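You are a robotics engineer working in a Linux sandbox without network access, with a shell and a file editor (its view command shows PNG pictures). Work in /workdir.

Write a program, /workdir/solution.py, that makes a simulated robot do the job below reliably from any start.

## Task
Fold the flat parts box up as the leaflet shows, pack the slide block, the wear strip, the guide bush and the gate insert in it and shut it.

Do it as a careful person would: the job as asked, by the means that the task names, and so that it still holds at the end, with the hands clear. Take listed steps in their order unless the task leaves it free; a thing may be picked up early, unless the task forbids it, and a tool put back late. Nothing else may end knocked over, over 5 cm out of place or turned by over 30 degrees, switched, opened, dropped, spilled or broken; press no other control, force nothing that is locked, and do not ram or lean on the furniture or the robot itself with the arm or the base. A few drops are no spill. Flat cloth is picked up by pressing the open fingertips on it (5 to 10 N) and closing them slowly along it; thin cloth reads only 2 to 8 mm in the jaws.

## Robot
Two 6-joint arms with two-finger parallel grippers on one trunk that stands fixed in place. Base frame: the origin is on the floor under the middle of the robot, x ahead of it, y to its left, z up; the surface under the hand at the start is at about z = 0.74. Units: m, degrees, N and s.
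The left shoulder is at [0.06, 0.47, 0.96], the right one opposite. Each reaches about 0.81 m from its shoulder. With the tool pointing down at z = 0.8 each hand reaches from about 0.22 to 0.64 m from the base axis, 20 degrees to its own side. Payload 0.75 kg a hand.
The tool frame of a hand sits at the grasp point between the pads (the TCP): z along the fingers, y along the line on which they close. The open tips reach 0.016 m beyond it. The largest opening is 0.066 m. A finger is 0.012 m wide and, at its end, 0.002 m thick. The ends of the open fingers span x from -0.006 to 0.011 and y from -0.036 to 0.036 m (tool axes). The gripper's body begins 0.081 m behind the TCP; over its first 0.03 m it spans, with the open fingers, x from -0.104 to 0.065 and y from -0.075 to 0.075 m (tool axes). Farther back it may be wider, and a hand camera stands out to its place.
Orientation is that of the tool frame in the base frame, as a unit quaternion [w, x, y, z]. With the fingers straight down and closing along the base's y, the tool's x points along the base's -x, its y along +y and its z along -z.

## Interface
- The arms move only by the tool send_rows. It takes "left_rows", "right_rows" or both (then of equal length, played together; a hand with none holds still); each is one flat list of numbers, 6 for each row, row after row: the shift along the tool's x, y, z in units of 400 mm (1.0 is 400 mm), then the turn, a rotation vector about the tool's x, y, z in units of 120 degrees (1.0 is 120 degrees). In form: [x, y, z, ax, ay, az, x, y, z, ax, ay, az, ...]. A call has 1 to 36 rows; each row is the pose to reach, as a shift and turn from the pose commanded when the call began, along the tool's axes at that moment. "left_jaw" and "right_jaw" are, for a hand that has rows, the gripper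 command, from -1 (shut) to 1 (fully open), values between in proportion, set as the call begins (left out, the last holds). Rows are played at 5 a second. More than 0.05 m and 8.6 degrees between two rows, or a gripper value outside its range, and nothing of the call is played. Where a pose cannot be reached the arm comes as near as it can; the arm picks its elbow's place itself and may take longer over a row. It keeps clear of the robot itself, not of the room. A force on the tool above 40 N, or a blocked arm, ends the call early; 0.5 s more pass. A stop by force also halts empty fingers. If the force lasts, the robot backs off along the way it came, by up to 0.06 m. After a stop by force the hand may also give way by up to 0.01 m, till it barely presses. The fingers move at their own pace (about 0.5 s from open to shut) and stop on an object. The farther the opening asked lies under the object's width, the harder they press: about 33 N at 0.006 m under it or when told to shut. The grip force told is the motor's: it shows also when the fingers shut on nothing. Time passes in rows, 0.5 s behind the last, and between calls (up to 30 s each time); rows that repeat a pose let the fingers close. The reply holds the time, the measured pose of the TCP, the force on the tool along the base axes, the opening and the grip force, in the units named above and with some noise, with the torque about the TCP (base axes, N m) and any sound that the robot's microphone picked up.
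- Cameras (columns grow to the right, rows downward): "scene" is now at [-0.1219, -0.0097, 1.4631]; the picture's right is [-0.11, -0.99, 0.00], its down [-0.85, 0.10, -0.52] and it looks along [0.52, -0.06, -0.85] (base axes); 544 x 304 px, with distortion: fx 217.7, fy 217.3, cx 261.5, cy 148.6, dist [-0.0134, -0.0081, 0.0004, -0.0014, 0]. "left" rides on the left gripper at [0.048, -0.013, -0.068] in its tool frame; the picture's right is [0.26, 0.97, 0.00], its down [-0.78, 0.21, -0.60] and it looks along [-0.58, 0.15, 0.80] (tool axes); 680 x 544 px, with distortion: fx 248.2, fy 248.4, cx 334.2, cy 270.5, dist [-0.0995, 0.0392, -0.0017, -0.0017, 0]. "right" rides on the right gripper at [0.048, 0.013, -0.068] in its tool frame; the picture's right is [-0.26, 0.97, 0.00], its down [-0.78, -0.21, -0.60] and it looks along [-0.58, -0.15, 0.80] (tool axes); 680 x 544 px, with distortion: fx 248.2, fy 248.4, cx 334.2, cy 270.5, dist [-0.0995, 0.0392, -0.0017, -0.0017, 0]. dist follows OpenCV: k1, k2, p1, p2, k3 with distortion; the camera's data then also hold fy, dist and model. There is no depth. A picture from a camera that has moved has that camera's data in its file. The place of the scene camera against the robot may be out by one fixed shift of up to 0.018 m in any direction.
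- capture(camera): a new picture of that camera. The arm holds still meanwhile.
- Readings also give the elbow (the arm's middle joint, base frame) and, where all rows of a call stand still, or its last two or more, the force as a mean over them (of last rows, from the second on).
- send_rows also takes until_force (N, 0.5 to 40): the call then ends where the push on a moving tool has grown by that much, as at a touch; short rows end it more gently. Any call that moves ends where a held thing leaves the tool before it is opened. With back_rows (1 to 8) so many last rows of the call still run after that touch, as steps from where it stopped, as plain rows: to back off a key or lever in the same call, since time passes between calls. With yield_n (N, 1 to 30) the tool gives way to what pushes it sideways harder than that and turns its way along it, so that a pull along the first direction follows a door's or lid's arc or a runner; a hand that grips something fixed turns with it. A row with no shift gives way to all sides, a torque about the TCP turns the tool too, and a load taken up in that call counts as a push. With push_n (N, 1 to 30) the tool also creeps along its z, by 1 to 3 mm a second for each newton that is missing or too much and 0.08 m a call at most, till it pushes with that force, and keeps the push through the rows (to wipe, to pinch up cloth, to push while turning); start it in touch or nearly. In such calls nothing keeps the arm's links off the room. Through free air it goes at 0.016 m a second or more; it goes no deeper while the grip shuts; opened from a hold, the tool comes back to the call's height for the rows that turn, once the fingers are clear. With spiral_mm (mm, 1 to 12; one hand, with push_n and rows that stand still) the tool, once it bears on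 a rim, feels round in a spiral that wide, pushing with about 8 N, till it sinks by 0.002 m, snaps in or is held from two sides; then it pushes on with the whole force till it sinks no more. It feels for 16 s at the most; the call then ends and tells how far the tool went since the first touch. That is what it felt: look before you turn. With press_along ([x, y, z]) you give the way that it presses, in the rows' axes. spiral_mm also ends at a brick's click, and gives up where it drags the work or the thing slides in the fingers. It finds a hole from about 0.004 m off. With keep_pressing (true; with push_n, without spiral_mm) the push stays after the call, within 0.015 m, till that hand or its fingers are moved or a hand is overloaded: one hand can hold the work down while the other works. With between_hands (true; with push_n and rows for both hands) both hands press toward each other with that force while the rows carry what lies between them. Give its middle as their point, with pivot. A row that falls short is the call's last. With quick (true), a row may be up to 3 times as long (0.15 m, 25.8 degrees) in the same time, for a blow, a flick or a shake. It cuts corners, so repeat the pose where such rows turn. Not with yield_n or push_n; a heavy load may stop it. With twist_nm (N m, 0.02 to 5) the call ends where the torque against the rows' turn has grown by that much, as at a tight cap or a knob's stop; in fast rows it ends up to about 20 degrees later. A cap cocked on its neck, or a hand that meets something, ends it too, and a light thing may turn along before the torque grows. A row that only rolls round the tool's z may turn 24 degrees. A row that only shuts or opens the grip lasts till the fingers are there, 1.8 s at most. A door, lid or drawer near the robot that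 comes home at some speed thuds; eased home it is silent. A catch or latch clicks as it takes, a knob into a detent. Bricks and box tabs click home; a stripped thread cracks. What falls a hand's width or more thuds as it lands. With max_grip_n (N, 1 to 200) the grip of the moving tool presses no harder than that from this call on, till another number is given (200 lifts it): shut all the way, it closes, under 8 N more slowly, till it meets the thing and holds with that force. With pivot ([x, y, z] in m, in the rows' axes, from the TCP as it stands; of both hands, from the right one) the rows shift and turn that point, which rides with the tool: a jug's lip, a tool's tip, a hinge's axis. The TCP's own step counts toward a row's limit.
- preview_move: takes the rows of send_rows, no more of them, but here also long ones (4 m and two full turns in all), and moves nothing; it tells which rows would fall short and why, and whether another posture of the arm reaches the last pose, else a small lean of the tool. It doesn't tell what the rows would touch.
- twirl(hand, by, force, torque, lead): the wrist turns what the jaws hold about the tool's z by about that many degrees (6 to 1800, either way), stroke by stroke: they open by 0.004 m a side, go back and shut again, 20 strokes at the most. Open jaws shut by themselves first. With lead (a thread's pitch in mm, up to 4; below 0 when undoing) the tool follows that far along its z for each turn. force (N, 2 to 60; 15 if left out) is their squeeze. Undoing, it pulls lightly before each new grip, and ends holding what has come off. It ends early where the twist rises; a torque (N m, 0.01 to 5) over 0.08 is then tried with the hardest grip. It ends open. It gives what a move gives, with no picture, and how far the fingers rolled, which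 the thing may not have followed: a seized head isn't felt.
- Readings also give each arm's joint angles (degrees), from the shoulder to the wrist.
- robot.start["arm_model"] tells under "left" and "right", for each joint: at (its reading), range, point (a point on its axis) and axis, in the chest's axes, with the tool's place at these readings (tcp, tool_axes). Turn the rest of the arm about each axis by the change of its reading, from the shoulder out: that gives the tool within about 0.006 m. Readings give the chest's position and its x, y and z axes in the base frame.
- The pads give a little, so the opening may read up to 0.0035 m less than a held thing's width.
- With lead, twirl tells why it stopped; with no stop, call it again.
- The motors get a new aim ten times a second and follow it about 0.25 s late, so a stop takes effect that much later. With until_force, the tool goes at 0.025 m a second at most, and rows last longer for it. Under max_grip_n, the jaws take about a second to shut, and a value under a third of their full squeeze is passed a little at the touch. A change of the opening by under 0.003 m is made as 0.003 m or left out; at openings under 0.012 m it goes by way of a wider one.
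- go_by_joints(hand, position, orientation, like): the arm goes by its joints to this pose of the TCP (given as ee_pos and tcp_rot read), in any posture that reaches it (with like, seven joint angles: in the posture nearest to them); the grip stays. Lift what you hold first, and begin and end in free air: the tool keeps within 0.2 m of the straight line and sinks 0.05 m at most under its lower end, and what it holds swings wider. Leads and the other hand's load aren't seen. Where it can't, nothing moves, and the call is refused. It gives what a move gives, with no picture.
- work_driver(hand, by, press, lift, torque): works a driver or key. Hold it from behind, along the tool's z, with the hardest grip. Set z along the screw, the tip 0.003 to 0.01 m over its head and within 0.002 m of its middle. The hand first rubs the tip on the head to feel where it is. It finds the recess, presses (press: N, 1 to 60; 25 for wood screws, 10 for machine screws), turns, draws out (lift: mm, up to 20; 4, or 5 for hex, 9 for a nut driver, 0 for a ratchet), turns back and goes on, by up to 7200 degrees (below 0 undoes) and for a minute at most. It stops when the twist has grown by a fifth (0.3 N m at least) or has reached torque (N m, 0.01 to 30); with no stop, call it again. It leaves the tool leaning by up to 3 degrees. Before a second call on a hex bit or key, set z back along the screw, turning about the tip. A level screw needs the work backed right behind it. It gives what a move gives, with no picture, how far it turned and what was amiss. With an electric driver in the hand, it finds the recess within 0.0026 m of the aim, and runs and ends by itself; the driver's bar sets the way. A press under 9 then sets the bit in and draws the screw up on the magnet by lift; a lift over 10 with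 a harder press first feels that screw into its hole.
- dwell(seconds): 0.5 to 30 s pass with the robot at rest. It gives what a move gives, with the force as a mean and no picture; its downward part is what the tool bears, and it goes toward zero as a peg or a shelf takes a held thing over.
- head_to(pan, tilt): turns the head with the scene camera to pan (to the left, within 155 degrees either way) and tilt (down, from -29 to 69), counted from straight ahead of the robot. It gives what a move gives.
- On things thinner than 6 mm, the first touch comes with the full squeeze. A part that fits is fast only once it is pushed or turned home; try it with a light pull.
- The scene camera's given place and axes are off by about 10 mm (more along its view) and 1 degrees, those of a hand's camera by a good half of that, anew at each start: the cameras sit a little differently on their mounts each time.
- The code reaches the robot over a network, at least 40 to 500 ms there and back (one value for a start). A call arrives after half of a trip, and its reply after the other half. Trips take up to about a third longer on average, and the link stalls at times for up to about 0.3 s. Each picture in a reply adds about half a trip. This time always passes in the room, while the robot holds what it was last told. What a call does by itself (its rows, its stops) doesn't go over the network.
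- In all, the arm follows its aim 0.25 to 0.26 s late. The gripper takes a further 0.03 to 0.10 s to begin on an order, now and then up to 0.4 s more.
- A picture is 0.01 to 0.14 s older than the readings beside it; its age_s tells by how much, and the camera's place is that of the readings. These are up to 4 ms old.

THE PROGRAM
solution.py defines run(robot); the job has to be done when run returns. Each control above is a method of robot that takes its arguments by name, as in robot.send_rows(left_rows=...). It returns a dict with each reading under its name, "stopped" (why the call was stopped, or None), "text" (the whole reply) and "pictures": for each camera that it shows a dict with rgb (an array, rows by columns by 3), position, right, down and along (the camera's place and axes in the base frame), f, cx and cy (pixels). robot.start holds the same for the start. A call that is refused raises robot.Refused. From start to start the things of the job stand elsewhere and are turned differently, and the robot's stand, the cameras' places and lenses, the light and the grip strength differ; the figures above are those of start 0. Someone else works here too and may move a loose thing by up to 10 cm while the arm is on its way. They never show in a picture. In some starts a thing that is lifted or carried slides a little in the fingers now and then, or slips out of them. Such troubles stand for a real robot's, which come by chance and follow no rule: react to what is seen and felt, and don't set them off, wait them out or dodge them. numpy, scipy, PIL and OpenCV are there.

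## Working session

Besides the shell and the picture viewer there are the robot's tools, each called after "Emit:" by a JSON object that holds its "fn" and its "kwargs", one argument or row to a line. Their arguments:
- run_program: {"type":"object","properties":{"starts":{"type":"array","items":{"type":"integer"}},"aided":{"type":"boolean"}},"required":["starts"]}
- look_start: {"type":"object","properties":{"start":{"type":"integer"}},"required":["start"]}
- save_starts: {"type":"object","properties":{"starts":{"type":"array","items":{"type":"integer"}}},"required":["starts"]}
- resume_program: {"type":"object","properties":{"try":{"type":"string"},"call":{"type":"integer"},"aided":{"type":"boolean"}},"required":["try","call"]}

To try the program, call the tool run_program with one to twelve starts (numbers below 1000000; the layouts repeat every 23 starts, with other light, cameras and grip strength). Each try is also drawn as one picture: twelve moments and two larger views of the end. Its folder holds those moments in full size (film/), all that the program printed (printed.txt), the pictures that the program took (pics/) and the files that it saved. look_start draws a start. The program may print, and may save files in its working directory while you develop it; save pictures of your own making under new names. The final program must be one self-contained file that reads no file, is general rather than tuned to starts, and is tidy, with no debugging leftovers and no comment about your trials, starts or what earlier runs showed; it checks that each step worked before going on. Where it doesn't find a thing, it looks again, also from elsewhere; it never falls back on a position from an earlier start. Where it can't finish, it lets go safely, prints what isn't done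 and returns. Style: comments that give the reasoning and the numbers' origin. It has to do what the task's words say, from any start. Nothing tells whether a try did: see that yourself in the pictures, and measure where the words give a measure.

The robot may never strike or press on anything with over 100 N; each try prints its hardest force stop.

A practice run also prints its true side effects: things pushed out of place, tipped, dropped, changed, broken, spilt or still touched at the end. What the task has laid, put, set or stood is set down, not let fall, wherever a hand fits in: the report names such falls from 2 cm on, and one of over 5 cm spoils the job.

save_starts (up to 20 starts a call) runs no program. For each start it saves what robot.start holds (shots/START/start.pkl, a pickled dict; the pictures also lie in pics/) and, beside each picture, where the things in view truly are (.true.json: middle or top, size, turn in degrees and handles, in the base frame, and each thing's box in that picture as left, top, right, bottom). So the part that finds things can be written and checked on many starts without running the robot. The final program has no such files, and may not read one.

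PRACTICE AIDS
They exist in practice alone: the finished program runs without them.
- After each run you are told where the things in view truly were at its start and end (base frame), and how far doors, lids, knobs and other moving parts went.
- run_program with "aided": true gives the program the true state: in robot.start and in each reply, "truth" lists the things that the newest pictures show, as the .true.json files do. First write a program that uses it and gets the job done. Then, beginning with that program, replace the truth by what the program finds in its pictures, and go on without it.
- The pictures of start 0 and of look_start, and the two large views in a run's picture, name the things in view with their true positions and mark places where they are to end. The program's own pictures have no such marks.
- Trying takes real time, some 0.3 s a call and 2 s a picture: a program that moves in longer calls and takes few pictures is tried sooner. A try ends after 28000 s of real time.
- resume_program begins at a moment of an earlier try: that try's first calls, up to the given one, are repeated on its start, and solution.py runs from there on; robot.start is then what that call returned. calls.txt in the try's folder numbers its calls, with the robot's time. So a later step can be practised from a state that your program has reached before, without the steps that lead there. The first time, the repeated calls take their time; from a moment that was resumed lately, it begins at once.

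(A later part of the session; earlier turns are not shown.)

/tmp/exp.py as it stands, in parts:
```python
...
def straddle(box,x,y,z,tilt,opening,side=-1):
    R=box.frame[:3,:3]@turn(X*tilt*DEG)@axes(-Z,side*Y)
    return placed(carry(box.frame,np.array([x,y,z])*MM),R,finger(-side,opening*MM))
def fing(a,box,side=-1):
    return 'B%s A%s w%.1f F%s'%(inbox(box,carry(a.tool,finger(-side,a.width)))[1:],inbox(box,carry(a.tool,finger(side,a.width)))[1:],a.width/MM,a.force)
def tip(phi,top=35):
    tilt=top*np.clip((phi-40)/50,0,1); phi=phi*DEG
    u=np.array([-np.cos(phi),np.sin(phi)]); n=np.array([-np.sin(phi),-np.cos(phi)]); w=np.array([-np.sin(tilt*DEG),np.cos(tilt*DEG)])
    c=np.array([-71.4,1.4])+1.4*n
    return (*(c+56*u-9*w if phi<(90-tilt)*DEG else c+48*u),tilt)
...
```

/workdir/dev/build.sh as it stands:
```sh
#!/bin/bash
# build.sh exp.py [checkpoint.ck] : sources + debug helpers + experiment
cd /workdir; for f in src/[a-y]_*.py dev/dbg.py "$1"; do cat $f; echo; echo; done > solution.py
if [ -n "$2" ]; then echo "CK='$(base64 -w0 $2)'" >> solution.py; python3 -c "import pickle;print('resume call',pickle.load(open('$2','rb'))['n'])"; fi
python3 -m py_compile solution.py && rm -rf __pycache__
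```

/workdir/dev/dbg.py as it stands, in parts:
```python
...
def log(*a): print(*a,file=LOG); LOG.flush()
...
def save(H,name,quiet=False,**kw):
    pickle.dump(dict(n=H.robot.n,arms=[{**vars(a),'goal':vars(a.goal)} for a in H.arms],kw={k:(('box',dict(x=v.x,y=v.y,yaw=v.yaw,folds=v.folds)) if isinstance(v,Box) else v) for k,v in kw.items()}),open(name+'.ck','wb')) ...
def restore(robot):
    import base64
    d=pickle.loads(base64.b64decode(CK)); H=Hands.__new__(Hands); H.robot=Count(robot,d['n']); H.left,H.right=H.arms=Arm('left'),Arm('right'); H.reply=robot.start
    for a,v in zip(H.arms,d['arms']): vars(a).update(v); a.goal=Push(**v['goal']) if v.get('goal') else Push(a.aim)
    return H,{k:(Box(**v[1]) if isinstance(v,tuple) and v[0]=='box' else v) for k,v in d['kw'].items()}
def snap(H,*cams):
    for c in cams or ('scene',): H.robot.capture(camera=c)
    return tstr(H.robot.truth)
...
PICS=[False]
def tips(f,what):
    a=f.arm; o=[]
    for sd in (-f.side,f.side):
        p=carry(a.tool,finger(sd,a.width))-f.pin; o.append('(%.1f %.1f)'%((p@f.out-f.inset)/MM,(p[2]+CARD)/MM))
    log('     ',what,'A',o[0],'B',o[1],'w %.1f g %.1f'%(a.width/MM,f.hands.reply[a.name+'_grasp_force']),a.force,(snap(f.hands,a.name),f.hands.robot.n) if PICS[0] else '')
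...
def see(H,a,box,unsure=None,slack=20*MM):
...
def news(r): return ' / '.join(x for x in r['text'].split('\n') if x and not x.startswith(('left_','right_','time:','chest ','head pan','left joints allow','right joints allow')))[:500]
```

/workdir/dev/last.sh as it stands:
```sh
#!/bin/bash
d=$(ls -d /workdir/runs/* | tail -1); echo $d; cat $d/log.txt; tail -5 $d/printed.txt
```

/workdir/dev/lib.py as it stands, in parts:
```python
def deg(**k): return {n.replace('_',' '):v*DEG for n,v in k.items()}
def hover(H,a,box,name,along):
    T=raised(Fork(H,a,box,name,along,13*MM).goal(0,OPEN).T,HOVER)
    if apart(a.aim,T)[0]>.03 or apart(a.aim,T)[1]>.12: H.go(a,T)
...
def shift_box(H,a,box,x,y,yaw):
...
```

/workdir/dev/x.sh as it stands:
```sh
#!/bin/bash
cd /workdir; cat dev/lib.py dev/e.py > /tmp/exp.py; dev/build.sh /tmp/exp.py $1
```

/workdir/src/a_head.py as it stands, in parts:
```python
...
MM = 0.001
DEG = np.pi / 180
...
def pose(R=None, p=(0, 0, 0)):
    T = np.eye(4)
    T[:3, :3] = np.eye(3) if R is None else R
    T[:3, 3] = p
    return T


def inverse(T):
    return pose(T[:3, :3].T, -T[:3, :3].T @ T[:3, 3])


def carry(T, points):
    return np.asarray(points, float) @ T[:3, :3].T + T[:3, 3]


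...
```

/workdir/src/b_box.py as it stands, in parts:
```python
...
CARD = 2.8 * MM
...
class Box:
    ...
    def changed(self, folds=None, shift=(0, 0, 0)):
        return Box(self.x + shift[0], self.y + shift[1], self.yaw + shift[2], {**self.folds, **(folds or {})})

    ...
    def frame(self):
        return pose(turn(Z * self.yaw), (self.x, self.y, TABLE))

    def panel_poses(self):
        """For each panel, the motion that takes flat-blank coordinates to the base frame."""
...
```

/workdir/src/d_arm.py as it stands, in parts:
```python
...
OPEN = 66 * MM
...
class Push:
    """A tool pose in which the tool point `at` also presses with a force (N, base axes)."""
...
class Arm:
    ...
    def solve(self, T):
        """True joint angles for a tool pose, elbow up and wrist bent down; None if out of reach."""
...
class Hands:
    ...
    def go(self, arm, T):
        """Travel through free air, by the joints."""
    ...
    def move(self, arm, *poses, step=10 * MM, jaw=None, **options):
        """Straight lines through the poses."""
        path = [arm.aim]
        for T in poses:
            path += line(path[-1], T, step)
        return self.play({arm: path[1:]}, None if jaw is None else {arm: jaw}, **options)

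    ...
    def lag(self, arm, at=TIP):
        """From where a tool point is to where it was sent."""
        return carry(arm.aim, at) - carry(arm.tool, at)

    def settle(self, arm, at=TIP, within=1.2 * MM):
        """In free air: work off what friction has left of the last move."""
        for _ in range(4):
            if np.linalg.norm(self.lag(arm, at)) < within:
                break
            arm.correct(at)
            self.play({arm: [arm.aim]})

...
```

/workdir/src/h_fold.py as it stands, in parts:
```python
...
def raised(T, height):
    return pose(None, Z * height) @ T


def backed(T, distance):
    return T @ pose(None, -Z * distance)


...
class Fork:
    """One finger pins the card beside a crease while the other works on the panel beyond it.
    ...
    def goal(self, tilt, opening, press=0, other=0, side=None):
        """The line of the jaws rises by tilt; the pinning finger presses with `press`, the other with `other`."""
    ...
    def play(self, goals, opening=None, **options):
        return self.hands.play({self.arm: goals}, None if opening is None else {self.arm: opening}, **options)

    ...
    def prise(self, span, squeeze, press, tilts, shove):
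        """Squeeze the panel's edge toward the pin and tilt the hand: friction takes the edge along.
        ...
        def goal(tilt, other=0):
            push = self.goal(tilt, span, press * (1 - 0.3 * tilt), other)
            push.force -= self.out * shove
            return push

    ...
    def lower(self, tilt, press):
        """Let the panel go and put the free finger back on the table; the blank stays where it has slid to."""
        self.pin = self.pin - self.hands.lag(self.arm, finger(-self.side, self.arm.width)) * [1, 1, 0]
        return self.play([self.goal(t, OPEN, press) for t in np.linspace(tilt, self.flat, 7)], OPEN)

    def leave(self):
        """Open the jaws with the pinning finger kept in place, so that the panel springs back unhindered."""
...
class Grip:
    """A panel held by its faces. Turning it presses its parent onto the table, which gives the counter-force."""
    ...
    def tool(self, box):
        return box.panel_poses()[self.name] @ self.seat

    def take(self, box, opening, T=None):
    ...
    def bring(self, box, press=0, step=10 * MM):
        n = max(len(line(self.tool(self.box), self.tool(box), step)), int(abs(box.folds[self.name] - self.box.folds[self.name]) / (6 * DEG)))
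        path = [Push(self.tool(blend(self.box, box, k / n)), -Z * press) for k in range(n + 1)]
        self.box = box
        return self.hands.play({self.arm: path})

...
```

```bash
cd /workdir; dev/last.sh | cut -c1-300 | head -70
```

```text
/workdir/runs/044_start0
seen [402.9 -283.0 y-140.1] RS=73 LS=76 WT=5 IW=71 RBE=83 LBE=82 RFE=83 LFE=83 fit 0.82 | true [410 -285 741 y-140 t0] IW=72 LFE=84 RFE=83 WT=5 LS=74 RS=72 LBE=83 RBE=83
  ck 258
inset 6.2 span 63.5
      squeezed (span 63.5) A (-8.3 2.5) B (52.9 -0.4) w 61.2 g 8.9 [-2.7  9.9 22. ] ('[412 -287 741 y-140 t0] WT=6 IW=82 LFE=84 RFE=83 LS=74 RS=72 LBE=83 RBE=83', 263)
      tilted A (-21.7 2.9) B (34.8 10.1) w 57.0 g 6.7 [-6.7  2.6 12. ] ('[424 -300 741 y-138 t0] FW=10 IW=83 WT=8 LFE=83 RFE=83 LS=74 RS=72 LBE=82 RBE=83', 265)
      tilted A (-26.6 3.1) B (20.7 31.7) w 55.3 g 8.5 [-12.    7.3  30.2] ('[427 -303 741 y-137 t0] FW=34 IW=84 WT=9 LFE=83 RFE=83 LS=74 RS=72 LBE=82 RBE=83', 267)
      squeezed (span 61.5) A (-5.3 2.4) B (49.3 -0.2) w 54.6 g 4.5 [ 0.   6.  19.8] ('[427 -303 742 y-137 t0] FW=12 WT=6 IW=72 LFE=83 RFE=83 LS=74 RS=72 LBE=82 RBE=83', 270)
      tilted A (-12.9 3.4) B (27.9 35.2) w 51.8 g 7.4 [-6.7  6.6 22.1] ('[433 -308 741 y-134 t0] FW=53 WT=8 IW=76 LFE=83 RFE=83 LS=74 RS=72 LBE=82 RBE=83', 272)
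   pump stop None [-6.7  6.6 22.1]
seen [424.9 -304.9 y-134.6] RS=73 LS=76 FW=16 WT=5 IW=71 RBE=82 LBE=82 RFE=83 LFE=83 fit 0.79 | true [432 -307 742 y-135 t0] IW=72 WT=6 FW=25 LFE=83 RFE=83 LS=74 RS=72 LBE=82 RBE=83
  CHEAT [424.9 -304.9 y-134.5] RS=73 LS=76 FW=25 WT=5 IW=72 RBE=82 LBE=82 RFE=83 LFE=83 fit 0.84
  ck 276
shift by left side 29.016997634771386
seen [426.7 -304.1 y-134.6] RS=73 LS=75 FW=25 WT=5 IW=72 RBE=82 LBE=82 RFE=83 LFE=83 fit 0.85 | true [432 -307 742 y-135 t0] LS=74 LFE=83 LBE=82 IW=72 FW=25 WT=6 RFE=83 RBE=83 RS=72
  ck 279
   grip width 2.1 [2.4 1.3 7.1] [-0.8  1.  -0.1]
seen [355.1 -179.0 y-85.5] RS=73 LS=75 FW=25 WT=5 IW=72 RBE=82 LBE=83 RFE=83 LFE=83 fit 0.95 | true [363 -182 742 y-86 t0] LS=74 LFE=83 LBE=82 IW=72 FW=24 WT=6 RFE=83 RBE=83 RS=72
  ck 292
CHECKPOINT stand 292 t=441
left ease 7.566652870691404 [ 54.4  62.9  43.7  17.4  44.9 -32.9]
   grip width 2.1 [-5.2  7.8  3.2] [-0.3 -0.  -1.1]
held [363 -181 741 y-85 t0] LBE=84 LS=83 IW=72 WT=6 RFE=83 FW=24 LFE=83 RBE=83 [ 0.1 -3.  -3.4] 2.0999999999999996 [  7.7 -10.   18.8] 
seen [355.8 -181.0 y-85.1] RS=73 LS=87 FW=26 WT=5 IW=72 RBE=83 LBE=83 RFE=83 LFE=83 fit 0.83 | true [363 -181 741 y-85 t0] LBE=84 LS=84 IW=72 WT=6 RFE=83 FW=24 LFE=83 RBE=83
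  ck 303
CHECKPOINT held 303 t=456
```

```bash
cd /workdir; cat > dev/e.py <<'EOF'
def run(robot):
    H,kw=restore(robot); box=kw['box']; a=H.right; l=H.left
    x=-10
    Yb=box.frame[:3,1]
    p=tip(box.folds['front']/DEG)
    T=straddle(box,x,p[0]-6,p[1],0,66)
    H.move(a,raised(T,.07),raised(T,.02),step=20*MM); H.move(a,T); H.settle(a); log(fing(a,box))
    def st(*a_,jaw=None,f=0,d=0,**o):
        ok=H.play({a:[Push(straddle(box,x,*w),Yb*f-Z*d) for w in a_]},None if jaw is None else {a:jaw*MM},**o); log(snap(H,'right'),fing(a,box),H.lag(l)/MM,news(H.reply)); assert ok
    st(*[(*tip(ph),66) for ph in np.arange(26,55,4)],f=1)
    st(*[(*tip(ph),66) for ph in np.arange(58,83,4)],f=1)
    y,z,t=tip(82)
    save(H,'upright',box=box)
    st(*[(y,z,t,w) for w in (40,34)],jaw=34,f=1)
    assert a.width<.04
    st(*[(y,z-3*k/6,t-(t-15)*k/6,34) for k in range(1,7)],f=1)
    st(*[(y,z-3-3*k/6,15-15*k/6,34) for k in range(1,7)],f=1)
    st(*[(y+3,z,0,24) for z in (38,33,28)],jaw=24,f=1)
    st(*[(-74,z,0,15) for z in (25,22,18)],jaw=15,f=1)
    save(H,'hook',box=box)
    st(*[(-72.8,15,0,10)]*5,jaw=0,max_grip_n=15)
    st(*[(-72.8,15,0,10)]*5,jaw=0,max_grip_n=200)
    save(H,'squeezed',box=box)
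EOF
dev/x.sh runs/044_start0/held.ck
```

```text
resume call 303
```

Emit:
{"fn": "resume_program", "kwargs": {
  "try": "044_start0",
  "call": 303,
  "aided": true
}}

```text
start 0: the program crashed; ended at 466 s after 8 calls; force stops 0; side effects: rb roll is still touched; rb inner is still touched; rb left back ear is still touched; picture: runs/045_start0/film.png
truly, at the start (base frame, m): flat parts box middle [0.352, -0.146, 0.741], turned -98.0 degrees; slide block middle [0.473, 0.059, 0.761], turned 160.0 degrees; flat parts box inside top [0.354, -0.146, 0.743], turned -98.0 degrees; wear strip middle [0.417, 0.172, 0.76], turned 160.0 degrees; guide bush middle [0.387, 0.091, 0.761], turned 160.0 degrees; gate insert middle [0.503, 0.14, 0.76], turned 160.0 degrees; flat parts box right side middle [0.336, -0.261, 0.741], turned to 0.0 degrees (shut 90.0, open 0.0); flat parts box back wall middle [0.448, -0.159, 0.741], turned to -0.0 degrees (shut 90.0, open 0.0); flat parts box right back ear middle [0.431, -0.274, 0.741], turned to 0.0 degrees (shut 90.0, open 0.0); flat parts box front wall middle [0.257, -0.132, 0.741], turned to -0.0 degrees (shut 90.0, open 0.0); flat parts box right front ear middle [0.239, -0.247, 0.741], turned to -0.0 degrees (shut 90.0, open 0.0); grey kit board middle [0.449, 0.123, 0.746], turned 160.0 degrees; flat parts box wall top middle [0.23, -0.128, 0.741], turned to -0.0 degrees (shut 90.0, open 0.0); flat parts box left side middle [0.369, -0.031, 0.741], turned to 0.0 degrees (shut 90.0, open 0.0); flat parts box lid middle [0.538, -0.172, 0.741], turned to 0.0 degrees (shut 90.0, open 0.0); flat parts box right lid wing middle [0.526, -0.277, 0.741], turned to 0.0 degrees (shut 90.0, open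 0.0)
truly, at the end (base frame, m): flat parts box middle [0.373, -0.185, 0.741], turned -80.0 degrees; slide block middle [0.473, 0.059, 0.761], turned 160.0 degrees; flat parts box inside top [0.375, -0.185, 0.743], turned -80.0 degrees; wear strip middle [0.417, 0.172, 0.76], turned 160.0 degrees; guide bush middle [0.387, 0.091, 0.761], turned 160.0 degrees; gate insert middle [0.503, 0.14, 0.76], turned 160.0 degrees; flat parts box left back ear middle [0.429, -0.108, 0.768], turned to 89.4 degrees (shut 90.0, open 0.0); flat parts box inner wall middle [0.302, -0.197, 0.801], turned to 97.1 degrees (shut 90.0, open 0.0); flat parts box wall top middle [0.281, -0.201, 0.789], turned to -5.5 degrees (shut 90.0, open 0.0); flat parts box front wall middle [0.293, -0.199, 0.764], turned to 66.1 degrees (shut 90.0, open 0.0); flat parts box left front ear middle [0.293, -0.133, 0.769], turned to 86.0 degrees (shut 90.0, open 0.0); flat parts box left side middle [0.357, -0.093, 0.766], turned to 84.8 degrees (shut 90.0, open 0.0); flat parts box back wall middle [0.468, -0.169, 0.742], turned to 0.2 degrees (shut 90.0, open 0.0); flat parts box left lid wing middle [0.542, -0.048, 0.742], turned to 0.8 degrees (shut 90.0, open 0.0); flat parts box right back ear middle [0.456, -0.245, 0.773], turned to 82.9 degrees (shut 90.0, open 0.0); flat parts box lid middle [0.558, -0.153, 0.742], turned to -0.2 degrees (shut 90.0, open 0.0)
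truly, parts that move: flat parts box right side turns from 90 (shut) to 0 (open) degrees: 0 at the start, 0 to 72.1 on the way, 71.8 at the end; flat parts box back wall turns from 90 (shut) to 0 (open) degrees: -0 at the start, -0.5 to 0.2 on the way, 0.2 at the end; flat parts box right back ear turns from 90 (shut) to 0 (open) degrees: 0 at the start, 0 to 83.3 on the way, 82.9 at the end; flat parts box front wall turns from 90 (shut) to 0 (open) degrees: -0 at the start, -0 to 74.3 on the way, 66.1 at the end; flat parts box right front ear turns from 90 (shut) to 0 (open) degrees: -0 at the start, -0 to 83.7 on the way, 83.3 at the end; flat parts box wall top turns from 90 (shut) to 0 (open) degrees: -0 at the start, -5.5 to 9.2 on the way, -5.5 at the end; flat parts box left side turns from 90 (shut) to 0 (open) degrees: 0 at the start, 0 to 87.7 on the way, 84.8 at the end; flat parts box lid turns from 90 (shut) to 0 (open) degrees: 0 at the start, -0.2 to 0 on the way, -0.2 at the end
Traceback (most recent call last):
  File "solution.py", line 1210, in run
    assert a.width<.04
           ^^^^^^^^^^^
AssertionError
```

```bash
cd /workdir; dev/last.sh | cut -c1-300 | head -70
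```

```text
/workdir/runs/045_start0
B[-128.9   15.7] A[-63.1  15.6] w65.8 F[0.8 1.1 4.1]
[364 -181 742 y-85 t0] IW=72 LBE=85 WT=6 FW=50 LFE=83 LS=84 RFE=83 RS=72 B[-104.9   36.8] A[-39.8  48. ] w66.1 F[ 2.8  7.5 -4.7] [ 0.4 -3.2 -3. ] 
[371 -185 742 y-81 t0] IW=72 LBE=89 WT=6 FW=74 LFE=87 LS=85 RFE=84 RBE=83 B[-79.6  48.9] A[-22.1  81.5] w66.1 F[ 1.2  5.  -5.9] [ 0.2 -3.4 -2.8] 
CHECKPOINT upright 309 t=464
[373 -185 741 y-80 t0] LBE=89 IW=97 WT=-6 FW=66 LFE=86 LS=85 RFE=83 RBE=83 B[-84.2  46. ] A[-42.9  69.6] w47.6 F[-3.5 -2.4  8.7] [-0.2 -3.7 -2.8] 
  File "solution.py", line 1210, in run
    assert a.width<.04
           ^^^^^^^^^^^
AssertionError
```

```bash
cd /workdir; cat >> dev/lib.py <<'EOF'
def hold_ear(H,l,box,press=18,lean=33,s=34):
    name='left back ear'; shut=box.changed(deg(left_side=93))
    p=np.array([-.123,.068+s*MM,CARD/2]); inward=X*np.cos(lean*DEG)+Y*np.sin(lean*DEG)
    h=max((Grip(H,l,name,p,inward,[shut],(k,)) for k in (1,-1)),key=lambda h:-h.tool(shut)[2,0]); log('left ease',h.ease/DEG,l.solve(h.tool(shut))/DEG)
    H.go(l,raised(backed(h.tool(box),.03),.05)); h.take(box,26*MM)
    h.bring(shut,6); H.play({l:[Push(h.tool(shut),-Z*f) for f in (12,press,press)]})
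    log('held',snap(H,'left'),H.lag(l)/MM,l.width/MM,l.force,news(H.reply))
    return shut
EOF
cat > dev/e.py <<'EOF'
def run(robot):
    H,kw=restore(robot); box=kw['box']; a=H.right; l=H.left
    x=-35
    H.go(a,raised(straddle(box,x,-128,0,0,66),.13))
    box=hold_ear(H,l,box)
    box=see(H,a,box)
    save(H,'held',box=box)
    Yb=box.frame[:3,1]
    p=tip(box.folds['front']/DEG)
    T=straddle(box,x,p[0]-6,p[1],0,66)
    H.move(a,raised(T,.07),raised(T,.02),step=20*MM); H.move(a,T); H.settle(a); log(fing(a,box))
    def st(*a_,jaw=None,f=0,d=0,**o):
        ok=H.play({a:[Push(straddle(box,x,*w),Yb*f-Z*d) for w in a_]},None if jaw is None else {a:jaw*MM},**o); log(snap(H,'right'),fing(a,box),H.lag(l)/MM,news(H.reply)); assert ok
    st(*[(*tip(ph,30),66) for ph in np.arange(26,55,4)],f=1)
    st(*[(*tip(ph,30),66) for ph in np.arange(58,95,4)],f=2,d=2)
    y,z,t=tip(94,30)
    save(H,'upright',box=box)
    st(*[(y,z,t,w) for w in (40,34)],jaw=34,f=2,d=2)
    assert a.width<.04
    st(*[(*tip(ph,30)[:2],t,34) for ph in (90,86,82,80)],f=1)
    y,z,_=tip(80)
    st(*[(y,z-3*k/6,t-(t-15)*k/6,34) for k in range(1,7)],f=1)
    st(*[(y,z-3-3*k/6,15-15*k/6,34) for k in range(1,7)],f=1)
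    st(*[(y+3,z,0,24) for z in (38,33,28)],jaw=24,f=1)
    st(*[(-74,z,0,15) for z in (25,22,18)],jaw=15,f=1)
    save(H,'hook',box=box)
    st(*[(-72.8,15,0,10)]*5,jaw=0,max_grip_n=15)
    st(*[(-72.8,15,0,10)]*5,jaw=0,max_grip_n=200)
    save(H,'squeezed',box=box)
EOF
dev/x.sh runs/044_start0/stand.ck
```

```text
resume call 292
```

Emit:
{"fn": "resume_program", "kwargs": {
  "try": "044_start0",
  "call": 292,
  "aided": true
}}

```text
start 0: the program crashed; ended at 475 s after 27 calls; force stops 0; side effects: rb front is still touched; rb inner is still touched; rb left back ear is still touched; picture: runs/046_start0/film.png
truly, at the start (base frame, m): flat parts box middle [0.352, -0.146, 0.741], turned -98.0 degrees; slide block middle [0.473, 0.059, 0.761], turned 160.0 degrees; flat parts box inside top [0.354, -0.146, 0.743], turned -98.0 degrees; wear strip middle [0.417, 0.172, 0.76], turned 160.0 degrees; guide bush middle [0.387, 0.091, 0.761], turned 160.0 degrees; gate insert middle [0.503, 0.14, 0.76], turned 160.0 degrees; flat parts box right side middle [0.336, -0.261, 0.741], turned to 0.0 degrees (shut 90.0, open 0.0); flat parts box back wall middle [0.448, -0.159, 0.741], turned to -0.0 degrees (shut 90.0, open 0.0); flat parts box right back ear middle [0.431, -0.274, 0.741], turned to 0.0 degrees (shut 90.0, open 0.0); flat parts box front wall middle [0.257, -0.132, 0.741], turned to -0.0 degrees (shut 90.0, open 0.0); flat parts box right front ear middle [0.239, -0.247, 0.741], turned to -0.0 degrees (shut 90.0, open 0.0); grey kit board middle [0.449, 0.123, 0.746], turned 160.0 degrees; flat parts box wall top middle [0.23, -0.128, 0.741], turned to -0.0 degrees (shut 90.0, open 0.0); flat parts box left side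 middle [0.369, -0.031, 0.741], turned to 0.0 degrees (shut 90.0, open 0.0); flat parts box lid middle [0.538, -0.172, 0.741], turned to 0.0 degrees (shut 90.0, open 0.0); flat parts box right lid wing middle [0.526, -0.277, 0.741], turned to 0.0 degrees (shut 90.0, open 0.0)
truly, at the end (base frame, m): flat parts box middle [0.373, -0.173, 0.741], turned -83.0 degrees; slide block middle [0.473, 0.059, 0.761], turned 160.0 degrees; flat parts box inside top [0.375, -0.173, 0.743], turned -83.0 degrees; wear strip middle [0.417, 0.172, 0.76], turned 160.0 degrees; guide bush middle [0.387, 0.091, 0.761], turned 160.0 degrees; gate insert middle [0.503, 0.14, 0.76], turned 160.0 degrees; flat parts box left back ear middle [0.435, -0.102, 0.765], turned to 85.9 degrees (shut 90.0, open 0.0); flat parts box inner wall middle [0.306, -0.182, 0.801], turned to 99.5 degrees (shut 90.0, open 0.0); flat parts box wall top middle [0.285, -0.184, 0.791], turned to -7.3 degrees (shut 90.0, open 0.0); flat parts box left front ear middle [0.298, -0.121, 0.765], turned to 89.5 degrees (shut 90.0, open 0.0); flat parts box front wall middle [0.294, -0.183, 0.765], turned to 70.7 degrees (shut 90.0, open 0.0); flat parts box left side middle [0.362, -0.083, 0.766], turned to 92.0 degrees (shut 90.0, open 0.0); flat parts box back wall middle [0.469, -0.162, 0.742], turned to 0.4 degrees (shut 90.0, open 0.0); flat parts box right front ear middle [0.313, -0.252, 0.774], turned to 87.2 degrees (shut 90.0, open 0.0); flat parts box right back ear middle [0.453, -0.237, 0.773], turned to 83.0 degrees (shut 90.0, open 0.0); flat parts box left lid wing middle [0.549, -0.045, 0.742], turned to 0.8 degrees (shut 90.0, open 0.0)
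truly, parts that move: flat parts box right side turns from 90 (shut) to 0 (open) degrees: 0 at the start, 0 to 72.1 on the way, 71.8 at the end; flat parts box back wall turns from 90 (shut) to 0 (open) degrees: -0 at the start, -0.5 to 0.4 on the way, 0.4 at the end; flat parts box right back ear turns from 90 (shut) to 0 (open) degrees: 0 at the start, 0 to 83.3 on the way, 83 at the end; flat parts box front wall turns from 90 (shut) to 0 (open) degrees: -0 at the start, -0 to 82.5 on the way, 70.7 at the end; flat parts box right front ear turns from 90 (shut) to 0 (open) degrees: -0 at the start, -0 to 90.3 on the way, 87.2 at the end; flat parts box wall top turns from 90 (shut) to 0 (open) degrees: -0 at the start, -7.3 to 9.2 on the way, -7.3 at the end; flat parts box left side turns from 90 (shut) to 0 (open) degrees: 0 at the start, 0 to 92 on the way, 92 at the end; flat parts box lid turns from 90 (shut) to 0 (open) degrees: 0 at the start, -0.1 to 0 on the way, -0.1 at the end
Traceback (most recent call last):
  File "solution.py", line 1222, in run
    assert a.width<.04
           ^^^^^^^^^^^
AssertionError
```

```bash
cd /workdir; dev/last.sh | cut -c1-300 | head -70
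```

```text
/workdir/runs/046_start0
left ease 3.938687259236092 [ 55.   66.6  35.9  14.4  50.3 -29.7]
   grip width 1.8 [-7.6  8.   4.5] [ 0.5  0.5 -0.9]
held [363 -179 741 y-85 t0] LBE=85 LS=91 IW=72 LFE=83 RBE=83 WT=6 FW=9 [ 1.5 -2.6  0.2] 2.0999999999999996 [-3.   0.6 18.8] 
seen [355.2 -177.6 y-84.3] RS=73 LS=92 FW=25 WT=5 IW=72 RBE=83 LBE=84 RFE=83 LFE=84 fit 0.68 | true [363 -179 741 y-85 t0] LBE=85 LS=91 IW=72 LFE=83 RBE=83 WT=6 FW=9
  CHEAT [355.5 -177.4 y-84.4] RS=73 LS=92 FW=9 WT=5 IW=72 RBE=83 LBE=85 RFE=83 LFE=84 fit 0.87
  ck 307
CHECKPOINT held 307 t=459
B[-131.4    1.6] A[-67.    2.1] w64.4 F[-10.4 -15.2  30.9]
[365 -177 741 y-84 t0] LBE=86 LFE=88 IW=72 WT=6 FW=39 LS=92 RFE=83 RBE=83 B[-112.5   28.6] A[-47.1  37.3] w66.1 F[-3.8  4.9 -0.3] [-0.  -5.8  1. ] 
[366 -176 741 y-84 t0] LBE=86 IW=70 WT=5 LFE=89 FW=82 LS=92 RFE=90 RBE=83 B[-75.5  39.7] A[-17.9  72. ] w66.1 F[-6.7 -8.4  4.6] [-0.3 -6.   1. ] 
CHECKPOINT upright 317 t=473
[373 -173 741 y-83 t0] LBE=86 IW=99 WT=-7 LFE=90 FW=71 LS=92 RFE=88 RBE=83 B[-75.2  37.8] A[-30.5  63.7] w51.8 F[0.  3.  8.9] [-6.4 -9.9  0.8] 
  File "solution.py", line 1222, in run
    assert a.width<.04
           ^^^^^^^^^^^
AssertionError
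```

```bash
cd /workdir; cat >> dev/lib.py <<'EOF'
def pump_front(H,a,box,shove=5):
    ridge=carry(inverse(box.frame)@box.panel_poses()['inner'],[0,-.1274,0]); reach=-ridge[1]-.0714
    fork=Fork(H,a,box,'front',0,min(OPEN-2.5*MM-reach,20*MM)); span=fork.inset+reach; log('inset %.1f span %.1f'%(fork.inset/MM,span/MM))
    T=fork.goal(fork.flat,OPEN).T; out=pose(None,fork.out*18*MM)
    H.move(a,out@raised(T,70*MM),out@raised(T,(12+56*np.sin(box.folds['front']))*MM),step=15*MM,jaw=OPEN); H.move(a,raised(T,7*MM)); H.settle(a)
    fork.play([T,fork.goal(fork.flat,OPEN,6,2)]+[fork.goal(t*DEG,OPEN,10) for t in (0,7,14,21,28)]); tips(fork,'tilt')
    for w in (54,42,32):
        fork.play([fork.goal(28*DEG,w*MM,10)],w*MM)
    tips(fork,'over')
    fork.play([fork.goal(t*DEG,32*MM,8,2) for t in (22,16,11,11)]); tips(fork,'flat')
    fork.play([fork.goal(t*DEG,32*MM,8) for t in (20,28)])
    for w in (48,66): fork.play([fork.goal(28*DEG,w*MM,10)],w*MM)
    fork.play([fork.goal(t*DEG,OPEN,10) for t in (21,14,7,0)]+[fork.goal(fork.flat,OPEN,18,3)]); tips(fork,'back')
    (fork.prise(span,10,19,[(-1,1,3,5,7.5,10),range(13,38,3)],shove) and fork.lower(37*DEG,10) and fork.prise(span-2*MM,7,15,[range(2,43,4)],shove/2))
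    log('   pump stop',H.reply['stopped'],a.force)
    fork.leave()
def take_ear(H,l,box,lean=36,s=34):
    name='left back ear'; shut=box.changed(deg(left_side=93))
    p=np.array([-.123,.068+s*MM,CARD/2]); inward=X*np.cos(lean*DEG)+Y*np.sin(lean*DEG)
    h=max((Grip(H,l,name,p,inward,[shut],(k,)) for k in (1,-1)),key=lambda h:-h.tool(shut)[2,0]); log('left ease',h.ease/DEG,l.solve(h.tool(shut))/DEG)
    H.go(l,raised(backed(h.tool(box),.03),.05)); h.take(box,26*MM)
    h.bring(box.changed(deg(left_side=80)),10)
    return h
def tip(phi,top=35,deep=6):
    tilt=top*np.clip((phi-40)/45,0,1); phi=phi*DEG
    u=np.array([-np.cos(phi),np.sin(phi)]); n=np.array([-np.sin(phi),-np.cos(phi)]); w=np.array([-np.sin(tilt*DEG),np.cos(tilt*DEG)])
    c=np.array([-71.4,1.4])+1.4*n
    return (*(c+55*u-deep*w if phi<(90-tilt)*DEG else c+(55-deep)*u),tilt)
EOF
cat > dev/e.py <<'EOF'
def run(robot):
    H,kw=restore(robot); box=kw['box']; a=H.right; l=H.left
    PICS[0]=True
    hover(H,a,box,'front',0); box=see(H,a,box)
    pump_front(H,a,box)
    box=see(H,a,box,{'front':(0,60*DEG)},slack=28*MM)
    box=shift_box(H,a,box,.355,-.18,-85)
    save(H,'stand',box=box)
    roll(H,box)
EOF
cat >> dev/lib.py <<'EOF'
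def roll(H,box,x=-35):
    a,l=H.right,H.left
    H.go(a,raised(straddle(box,x,-128,0,0,66),.13))
    h=take_ear(H,l,box)
    box=see(H,a,h.box)
    Yb=box.frame[:3,1]
    f0=box.folds['front']/DEG; p=tip(f0)
    T=straddle(box,x,p[0]-6,p[1],0,66)
    H.move(a,raised(T,.07),raised(T,.02),step=20*MM); H.move(a,T); H.settle(a); log(fing(a,box))
    def st(*a_,jaw=None,f=0,d=0,**o):
        ok=H.play({a:[Push(straddle(box,x,*w),Yb*f-Z*d) for w in a_]},None if jaw is None else {a:jaw*MM},**o); log(snap(H,'right'),fing(a,box),H.lag(l)/MM,news(H.reply)); assert ok
    st(*[(*tip(ph,32),66) for ph in np.arange(f0,47,4)],f=1)
    shut=h.box.changed(deg(left_side=93)); h.bring(shut,10); H.play({l:[Push(h.tool(shut),-Z*18)]*2})
    st(*[(*tip(ph,32),66) for ph in np.arange(50,87,4)],f=2)
    y,z,t=tip(86,32)
    save(H,'upright',box=box)
    st(*[(y,z,t,w) for w in (40,34)],jaw=34,f=2,max_grip_n=6)
    assert a.width<.04
    y,z,_=tip(81)
    st(*[(y,z-3*k/6,t-(t-15)*k/6,34) for k in range(1,7)],f=1)
    st(*[(y,z-3-3*k/6,15-15*k/6,34) for k in range(1,7)],f=1)
    st(*[(y+3,z,0,24) for z in (38,33,28)],jaw=24,f=1,max_grip_n=15)
    st(*[(-74,z,0,15) for z in (25,22,18)],jaw=15,f=1)
    save(H,'hook',box=box)
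    st(*[(-72.8,15,0,10)]*5,jaw=0,max_grip_n=15)
    st(*[(-72.8,15,0,10)]*5,jaw=0,max_grip_n=200)
    save(H,'squeezed',box=box)
EOF
dev/x.sh runs/032_start0/255.ck
```

```text
resume call 255
```

Emit:
{"fn": "resume_program", "kwargs": {
  "try": "032_start0",
  "call": 255,
  "aided": true
}}

```text
start 0: the program crashed; ended at 474 s after 62 calls; force stops 1, the hardest at 42 N; side effects: rb front is still touched; rb roll is still touched; rb inner is still touched; rb left back ear is still touched; picture: runs/047_start0/film.png
truly, at the start (base frame, m): flat parts box middle [0.352, -0.146, 0.741], turned -98.0 degrees; slide block middle [0.473, 0.059, 0.761], turned 160.0 degrees; flat parts box inside top [0.354, -0.146, 0.743], turned -98.0 degrees; wear strip middle [0.417, 0.172, 0.76], turned 160.0 degrees; guide bush middle [0.387, 0.091, 0.761], turned 160.0 degrees; gate insert middle [0.503, 0.14, 0.76], turned 160.0 degrees; flat parts box right side middle [0.336, -0.261, 0.741], turned to 0.0 degrees (shut 90.0, open 0.0); flat parts box back wall middle [0.448, -0.159, 0.741], turned to -0.0 degrees (shut 90.0, open 0.0); flat parts box right back ear middle [0.431, -0.274, 0.741], turned to 0.0 degrees (shut 90.0, open 0.0); flat parts box front wall middle [0.257, -0.132, 0.741], turned to -0.0 degrees (shut 90.0, open 0.0); flat parts box right front ear middle [0.239, -0.247, 0.741], turned to -0.0 degrees (shut 90.0, open 0.0); grey kit board middle [0.449, 0.123, 0.746], turned 160.0 degrees; flat parts box wall top middle [0.23, -0.128, 0.741], turned to -0.0 degrees (shut 90.0, open 0.0); flat parts box left side middle [0.369, -0.031, 0.741], turned to 0.0 degrees (shut 90.0, open 0.0); flat parts box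 lid middle [0.538, -0.172, 0.741], turned to 0.0 degrees (shut 90.0, open 0.0); flat parts box right lid wing middle [0.526, -0.277, 0.741], turned to 0.0 degrees (shut 90.0, open 0.0)
truly, at the end (base frame, m): flat parts box middle [0.368, -0.181, 0.741], turned -84.0 degrees; slide block middle [0.473, 0.059, 0.761], turned 160.0 degrees; flat parts box inside top [0.37, -0.181, 0.743], turned -84.0 degrees; wear strip middle [0.417, 0.172, 0.76], turned 160.0 degrees; guide bush middle [0.387, 0.091, 0.761], turned 160.0 degrees; gate insert middle [0.503, 0.14, 0.76], turned 160.0 degrees; flat parts box left back ear middle [0.43, -0.111, 0.765], turned to 86.5 degrees (shut 90.0, open 0.0); flat parts box inner wall middle [0.314, -0.187, 0.805], turned to 73.9 degrees (shut 90.0, open 0.0); flat parts box wall top middle [0.291, -0.19, 0.794], turned to 4.6 degrees (shut 90.0, open 0.0); flat parts box left front ear middle [0.293, -0.128, 0.765], turned to 89.5 degrees (shut 90.0, open 0.0); flat parts box front wall middle [0.294, -0.19, 0.766], turned to 83.4 degrees (shut 90.0, open 0.0); flat parts box left side middle [0.358, -0.091, 0.766], turned to 92.0 degrees (shut 90.0, open 0.0); flat parts box back wall middle [0.464, -0.171, 0.741], turned to 0.2 degrees (shut 90.0, open 0.0); flat parts box right back ear middle [0.448, -0.246, 0.773], turned to 82.9 degrees (shut 90.0, open 0.0); flat parts box left lid wing middle [0.545, -0.055, 0.742], turned to 0.8 degrees (shut 90.0, open 0.0); flat parts box lid middle [0.554, -0.16, 0.742], turned to -0.1 degrees (shut 90.0, open 0.0)
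truly, parts that move: flat parts box right side turns from 90 (shut) to 0 (open) degrees: 0 at the start, 0 to 72.1 on the way, 71.9 at the end; flat parts box back wall turns from 90 (shut) to 0 (open) degrees: -0 at the start, -1.1 to 1.1 on the way, 0.2 at the end; flat parts box right back ear turns from 90 (shut) to 0 (open) degrees: 0 at the start, 0 to 83.3 on the way, 82.9 at the end; flat parts box front wall turns from 90 (shut) to 0 (open) degrees: -0 at the start, -0 to 84.4 on the way, 83.4 at the end; flat parts box right front ear turns from 90 (shut) to 0 (open) degrees: -0 at the start, -0 to 96.8 on the way, 89.8 at the end; flat parts box wall top turns from 90 (shut) to 0 (open) degrees: -0 at the start, -0 to 11.7 on the way, 4.6 at the end; flat parts box left side turns from 90 (shut) to 0 (open) degrees: 0 at the start, 0 to 92 on the way, 92 at the end; flat parts box lid turns from 90 (shut) to 0 (open) degrees: 0 at the start, -0.7 to 0.1 on the way, -0.1 at the end
Traceback (most recent call last):
  File "solution.py", line 1267, in run
    roll(H,box)
    ~~~~^^^^^^^
  File "solution.py", line 1249, in roll
    assert a.width<.04
           ^^^^^^^^^^^
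AssertionError
```

```bash
cd /workdir; dev/last.sh | cut -c1-250 | head -70
```

```text
/workdir/runs/047_start0
seen [403.2 -282.9 y-140.1] RS=73 LS=76 WT=5 IW=71 RBE=83 LBE=82 RFE=83 LFE=83 fit 0.83 | true [410 -285 741 y-140 t0] IW=72 LFE=84 RFE=83 WT=5 LS=74 RS=72 LBE=83 RBE=83
  ck 258
inset 6.2 span 63.5
      tilt A (-5.9 3.1) B (52.1 32.1) w 64.8 g 0.0 [-5.8 -0.9 15.5] ('[411 -286 741 y-140 t0] FW=5 IW=92 WT=7 LFE=84 RFE=83 LS=74 RS=72 RBE=83', 262)
      over A (0.0 3.2) B (28.1 17.4) w 31.5 g 0.0 [-9.4  0.2 17.7] ('[416 -294 742 y-140 t0] IW=128 LFE=83 RFE=83 LS=74 RS=72 RBE=83', 266)
      flat A (-3.4 3.0) B (27.8 9.1) w 31.8 g 0.0 [2.9 3.3 6.6] ('[417 -294 742 y-140 t0] IW=151 WT=10 LFE=83 RFE=83 LS=74 RS=72 LBE=82 RBE=83', 268)
      back A (-7.6 2.4) B (58.1 1.0) w 65.8 g 1.3 [ 0.1 -3.9 19.4] ('[421 -297 742 y-140 t0] IW=81 WT=6 LFE=83 RFE=83 LS=74 RS=72 LBE=82 RBE=83', 273)
      squeezed (span 63.5) A (-8.1 2.3) B (40.4 -0.3) w 48.6 g 0.7 [-4.7  3.8 22.5] ('[421 -297 742 y-140 t0] IW=84 WT=5 LFE=83 RFE=83 LS=74 RS=72 LBE=82 RBE=83', 275)
      tilted A (-20.2 4.1) B (27.3 9.9) w 47.9 g 7.5 [-8.5  2.1 16.3] ('[431 -304 742 y-137 t0] FW=10 IW=85 WT=9 LFE=83 RFE=83 LS=74 RS=72 LBE=82 RBE=83', 277)
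      tilted A (-24.1 6.7) B (16.2 31.5) w 47.3 g 6.5 [-13.4   4.3  35.8] ('[433 -304 741 y-136 t0] IW=94 FW=33 LFE=83 RFE=82 LS=74 RS=72 RBE=83', 279)
   STOP stops so far: 1, the hardest at 42 N / stopped in row 2 (right hand): the force on the tool passed its limit at 42 N (the readings are from after the stop); the commanded pose is now the measured one
   pump stop stopped in row 2 (right hand): the force on the tool passed its limit at 42 N (the readings are from after the stop); the commanded pose is now the measured one [-2.1  0.1  0.3]
seen [427.0 -304.8 y-137.0] RS=73 LS=76 FW=17 WT=5 IW=72 RBE=82 LBE=82 RFE=83 LFE=83 fit 0.78 | true [434 -307 742 y-137 t0] IW=81 WT=6 LFE=83 FW=9 RFE=82 LS=74 RS=72 LBE=82 RBE=83
  CHEAT [426.8 -304.6 y-137.0] RS=73 LS=76 FW=10 WT=5 IW=81 RBE=83 LBE=82 RFE=83 LFE=83 fit 0.82
  ck 284
shift by left side 28.47813861466022
seen [428.3 -304.6 y-137.1] RS=73 LS=74 FW=9 WT=5 IW=80 RBE=83 LBE=82 RFE=83 LFE=83 fit 0.88 | true [434 -307 742 y-137 t0] LS=74 LFE=83 LBE=82 IW=81 FW=9 WT=6 RFE=82 RBE=83 RS=72
  ck 287
   grip width 2.1 [1.2 0.3 7.7] [0.  1.1 0.3]
seen [355.9 -182.5 y-85.9] RS=73 LS=75 FW=10 WT=4 IW=80 RBE=83 LBE=82 RFE=83 LFE=83 fit 0.94 | true [363 -184 742 y-86 t0] LS=74 LFE=83 LBE=82 FW=9 IW=81 WT=6 RFE=82 RBE=83 RS=72
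  ck 297
CHECKPOINT stand 297 t=444
left ease 5.237851054679034 [ 54.7  65.3  39.6  17.4  45.6 -32.8]
   grip width 1.8 [-3.4  4.4  4.3] [-0.5  1.  -0.4]
seen [357.1 -181.6 y-84.6] RS=73 LS=82 FW=10 WT=5 IW=80 RBE=83 LBE=84 RFE=83 LFE=83 fit 0.89 | true [365 -183 741 y-85 t0] LBE=86 LS=81 IW=81 LFE=83 RBE=83 WT=6 FW=9
  ck 307
B[-132.1    4.6] A[-66.6   4.5] w65.5 F[0.8 1.4 4.2]
[367 -183 744 y-84 t1] LBE=87 LFE=83 IW=81 WT=6 FW=40 LS=82 RFE=82 RBE=83 B[-112.2   33.6] A[-46.3  38.4] w66.1 F[ 2.2  7.  -6.5] [ 1.4 -1.8  1.7] stops so far: 1, the hardest at 42 N
[368 -181 742 y-84 t0] LBE=86 IW=76 WT=5 LFE=89 FW=84 LS=92 RFE=97 RBE=83 B[-74.5  52. ] A[-18.7  87.4] w66.1 F[-2.1  2.2 -0.7] [-0.4 -4.9  1.8] stops so far: 1, the hardest at 42 N
CHECKPOINT upright 315 t=471
[368 -181 741 y-84 t0] LBE=86 IW=74 WT=5 LFE=90 FW=81 LS=92 RFE=90 RBE=83 B[-77.7  49. ] A[-39.4  73.6] w45.5 F[-3.4 -1.5  8.5] [-0.3 -5.   1.8] stops so far: 1, the hardest at 42 N
    ~~~~^^^^^^^
  File "solution.py", line 1249, in roll
    assert a.width<.04
           ^^^^^^^^^^^
AssertionError
```

```bash
cd /workdir; cat > dev/e.py <<'EOF'
def run(robot):
    H,kw=restore(robot); box=kw['box']; a=H.right; l=H.left; x=-35
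    Yb=box.frame[:3,1]
    def st(*a_,jaw=None,f=0,d=0,**o):
        ok=H.play({a:[Push(straddle(box,x,*w),Yb*f-Z*d) for w in a_]},None if jaw is None else {a:jaw*MM},**o); log(snap(H,'right'),fing(a,box),H.lag(l)/MM,news(H.reply)[-90:])
    y,z,t=tip(86,32)
    st(*[(y,z,t,w) for w in (52,46,46)],jaw=34,f=2,max_grip_n=6)
    y,z,_=tip(83)
    for z0,z1,t0,t1,j in ((z,z,32,22,34),(z,z-2,22,11,34),(z-2,z-4,11,0,34),(z-4,38,0,0,24),(38,30,0,0,24),(30,23,0,0,15),(23,17,0,0,15)):
        w=a.width/MM
        st(*[(y if j>24 else y+2 if j>15 else -74,z0+(z1-z0)*k/4,t0+(t1-t0)*k/4,w) for k in range(1,5)],jaw=j,f=1,max_grip_n=6)
    save(H,'hook',box=box)
    st(*[(-72.8,15,0,10)]*5,jaw=0,max_grip_n=15)
    st(*[(-72.8,15,0,10)]*5,jaw=0,max_grip_n=200)
    save(H,'squeezed',box=box)
EOF
dev/x.sh runs/047_start0/upright.ck
```

```text
resume call 315
```

Emit:
{"fn": "resume_program", "kwargs": {
  "try": "047_start0",
  "call": 315,
  "aided": true
}}

```text
start 0: the program ran to its end; ended at 490 s after 20 calls; force stops 6, the hardest at 54 N; side effects: rb inner is still touched; rb left back ear is still touched; picture: runs/048_start0/film.png
truly, at the start (base frame, m): flat parts box middle [0.352, -0.146, 0.741], turned -98.0 degrees; slide block middle [0.473, 0.059, 0.761], turned 160.0 degrees; flat parts box inside top [0.354, -0.146, 0.743], turned -98.0 degrees; wear strip middle [0.417, 0.172, 0.76], turned 160.0 degrees; guide bush middle [0.387, 0.091, 0.761], turned 160.0 degrees; gate insert middle [0.503, 0.14, 0.76], turned 160.0 degrees; flat parts box right side middle [0.336, -0.261, 0.741], turned to 0.0 degrees (shut 90.0, open 0.0); flat parts box back wall middle [0.448, -0.159, 0.741], turned to -0.0 degrees (shut 90.0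, open 0.0); flat parts box right back ear middle [0.431, -0.274, 0.741], turned to 0.0 degrees (shut 90.0, open 0.0); flat parts box front wall middle [0.257, -0.132, 0.741], turned to -0.0 degrees (shut 90.0, open 0.0); flat parts box right front ear middle [0.239, -0.247, 0.741], turned to -0.0 degrees (shut 90.0, open 0.0); grey kit board middle [0.449, 0.123, 0.746], turned 160.0 degrees; flat parts box wall top middle [0.23, -0.128, 0.741], turned to -0.0 degrees (shut 90.0, open 0.0); flat parts box left side middle [0.369, -0.031, 0.741], turned to 0.0 degrees (shut 90.0, open 0.0); flat parts box lid middle [0.538, -0.172, 0.741], turned to 0.0 degrees (shut 90.0, open 0.0); flat parts box right lid wing middle [0.526, -0.277, 0.741], turned to 0.0 degrees (shut 90.0, open 0.0)
truly, at the end (base frame, m): flat parts box middle [0.381, -0.175, 0.742], turned -83.0 degrees; slide block middle [0.473, 0.059, 0.761], turned 160.0 degrees; flat parts box inside top [0.383, -0.174, 0.743], turned -83.0 degrees; wear strip middle [0.417, 0.172, 0.76], turned 160.0 degrees; guide bush middle [0.387, 0.091, 0.761], turned 160.0 degrees; gate insert middle [0.503, 0.14, 0.76], turned 160.0 degrees; flat parts box left back ear middle [0.443, -0.103, 0.765], turned to 85.2 degrees (shut 90.0, open 0.0); flat parts box left front ear middle [0.307, -0.122, 0.765], turned to 91.9 degrees (shut 90.0, open 0.0); flat parts box wall top middle [0.311, -0.184, 0.794], turned to 8.4 degrees (shut 90.0, open 0.0); flat parts box inner wall middle [0.336, -0.181, 0.797], turned to 81.6 degrees (shut 90.0, open 0.0); flat parts box front wall middle [0.311, -0.184, 0.766], turned to 90.6 degrees (shut 90.0, open 0.0); flat parts box left side middle [0.37, -0.084, 0.766], turned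 to 91.5 degrees (shut 90.0, open 0.0); flat parts box back wall middle [0.477, -0.162, 0.742], turned to -0.1 degrees (shut 90.0, open 0.0); flat parts box right back ear middle [0.462, -0.235, 0.771], turned to 82.8 degrees (shut 90.0, open 0.0); flat parts box left lid wing middle [0.556, -0.045, 0.742], turned to 0.8 degrees (shut 90.0, open 0.0); flat parts box lid middle [0.567, -0.15, 0.742], turned to -0.0 degrees (shut 90.0, open 0.0)
truly, parts that move: flat parts box right side turns from 90 (shut) to 0 (open) degrees: 0 at the start, 0 to 72.1 on the way, 71.9 at the end; flat parts box back wall turns from 90 (shut) to 0 (open) degrees: -0 at the start, -1.1 to 1.1 on the way, -0.1 at the end; flat parts box right back ear turns from 90 (shut) to 0 (open) degrees: 0 at the start, 0 to 83.3 on the way, 82.8 at the end; flat parts box front wall turns from 90 (shut) to 0 (open) degrees: -0 at the start, -0 to 91.5 on the way, 90.6 at the end; flat parts box right front ear turns from 90 (shut) to 0 (open) degrees: -0 at the start, -0 to 106.5 on the way, 100.8 at the end; flat parts box wall top turns from 90 (shut) to 0 (open) degrees: -0 at the start, -0 to 11.8 on the way, 8.4 at the end; flat parts box left side turns from 90 (shut) to 0 (open) degrees: 0 at the start, 0 to 92 on the way, 91.5 at the end; flat parts box lid turns from 90 (shut) to 0 (open) degrees: 0 at the start, -0.1 to 0 on the way, -0 at the end
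```

```bash
cd /workdir; dev/last.sh | cut -c1-250 | head -70
```

```text
/workdir/runs/048_start0
[368 -181 742 y-83 t0] LBE=87 IW=73 WT=5 LFE=90 FW=87 LS=92 RFE=99 RBE=83 B[-71.9  50.7] A[-38.8  71.6] w39.2 F[-2.4 -1.2  1.4] [ 0.  -5.   1.9] stops so far: 1, the hardest at 42 N
[369 -182 741 y-83 t0] LBE=87 IW=74 WT=5 LFE=90 FW=88 LS=92 RFE=98 RBE=83 B[-72.2  52.5] A[-40.9  65.6] w33.9 F[-3.5 -6.7  4.5] [ 0.1 -5.   1.8] stops so far: 1, the hardest at 42 N
[369 -181 741 y-83 t0] LBE=87 IW=75 WT=7 LFE=90 FW=91 LS=92 RFE=104 RBE=83 B[-70.4  55.2] A[-37.5  62.4] w33.6 F[-5.  -9.3 16. ] [ 0.1 -5.2  1.9] stops so far: 1, the hardest at 42 N
[369 -181 741 y-83 t0] LBE=87 IW=78 WT=10 LFE=90 FW=91 LS=92 RFE=106 RBE=83 B[-68.8  58.3] A[-36.3  59.3] w32.5 F[-10.4 -14.2  26.3] [ 0.  -5.4  2.1] stops so far: 1, the hardest at 42 N
[369 -181 741 y-83 t0] LBE=87 IW=80 WT=11 LFE=90 FW=91 LS=92 RFE=106 RBE=83 B[-65.2  56.4] A[-36.9  57.2] w28.3 F[-7.2 -8.  36. ] [-0.3 -5.5  2. ] stops so far: 1, the hardest at 42 N
   STOP stops so far: 2, the hardest at 44 N / stopped in row 3 (right hand): the force on the tool passed its limit at 44 N (the readings are from after the stop); the commanded pose is now the measured one
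[369 -181 741 y-83 t0] LBE=86 IW=82 WT=9 LFE=90 FW=91 LS=92 RFE=106 RBE=83 B[-66.1  56.9] A[-41.6  57.8] w24.5 F[-0.9 -0.3  4.4] [ 0.  -6.   0.8] at 44 N (the readings are from after the stop); the commanded pose is now the measured one
   STOP stops so far: 3, the hardest at 46 N / stopped in row 3 (right hand): the force on the tool passed its limit at 46 N (the readings are from after the stop); the commanded pose is now the measured one
[370 -181 742 y-83 t0] LBE=86 LFE=104 IW=82 WT=9 FW=91 LS=92 RFE=106 RBE=83 B[-64.5  56.9] A[-43.5  57.7] w21.0 F[-1.6 -0.3  3.2] [-1.3 -6.5  0.6] at 46 N (the readings are from after the stop); the commanded pose is now the measured one
   STOP stops so far: 4, the hardest at 54 N / stopped in row 3 (right hand): the force on the tool passed its limit at 54 N (the readings are from after the stop); the commanded pose is now the measured one
[373 -178 741 y-84 t0] LBE=85 LFE=110 WT=10 IW=81 FW=91 LS=92 RFE=105 RBE=83 B[-60.3  56.6] A[-42.6  57.5] w17.8 F[-7.3 -8.  16.9] [-5.2 -8.9  0.9] at 54 N (the readings are from after the stop); the commanded pose is now the measured one
CHECKPOINT hook 331 t=486
   STOP stops so far: 5, the hardest at 54 N / stopped in row 3 (right hand): the force on the tool passed its limit at 46 N (the readings are from after the stop); the commanded pose is now the measured one
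[374 -177 742 y-84 t0] LBE=85 LFE=90 WT=6 IW=85 FW=90 LS=92 RFE=102 RBE=83 B[-62.3  57.3] A[-43.4  58.3] w18.9 F[-4.9 -8.1 44. ] [-6.3 -9.7  0.7] at 46 N (the readings are from after the stop); the commanded pose is now the measured one
   STOP stops so far: 6, the hardest at 54 N / stopped in row 3 (right hand): the force on the tool passed its limit at 47 N (the readings are from after the stop); the commanded pose is now the measured one
[381 -175 742 y-83 t0] LBE=85 LFE=93 WT=8 IW=82 FW=91 LS=92 RFE=101 RBE=83 B[-50.5  58.8] A[-50.5  58.8] w0.0 F[-1.2 -1.3  2.5] [-12.2 -13.5   0.5] at 47 N (the readings are from after the stop); the commanded pose is now the measured one
CHECKPOINT squeezed 335 t=490
```

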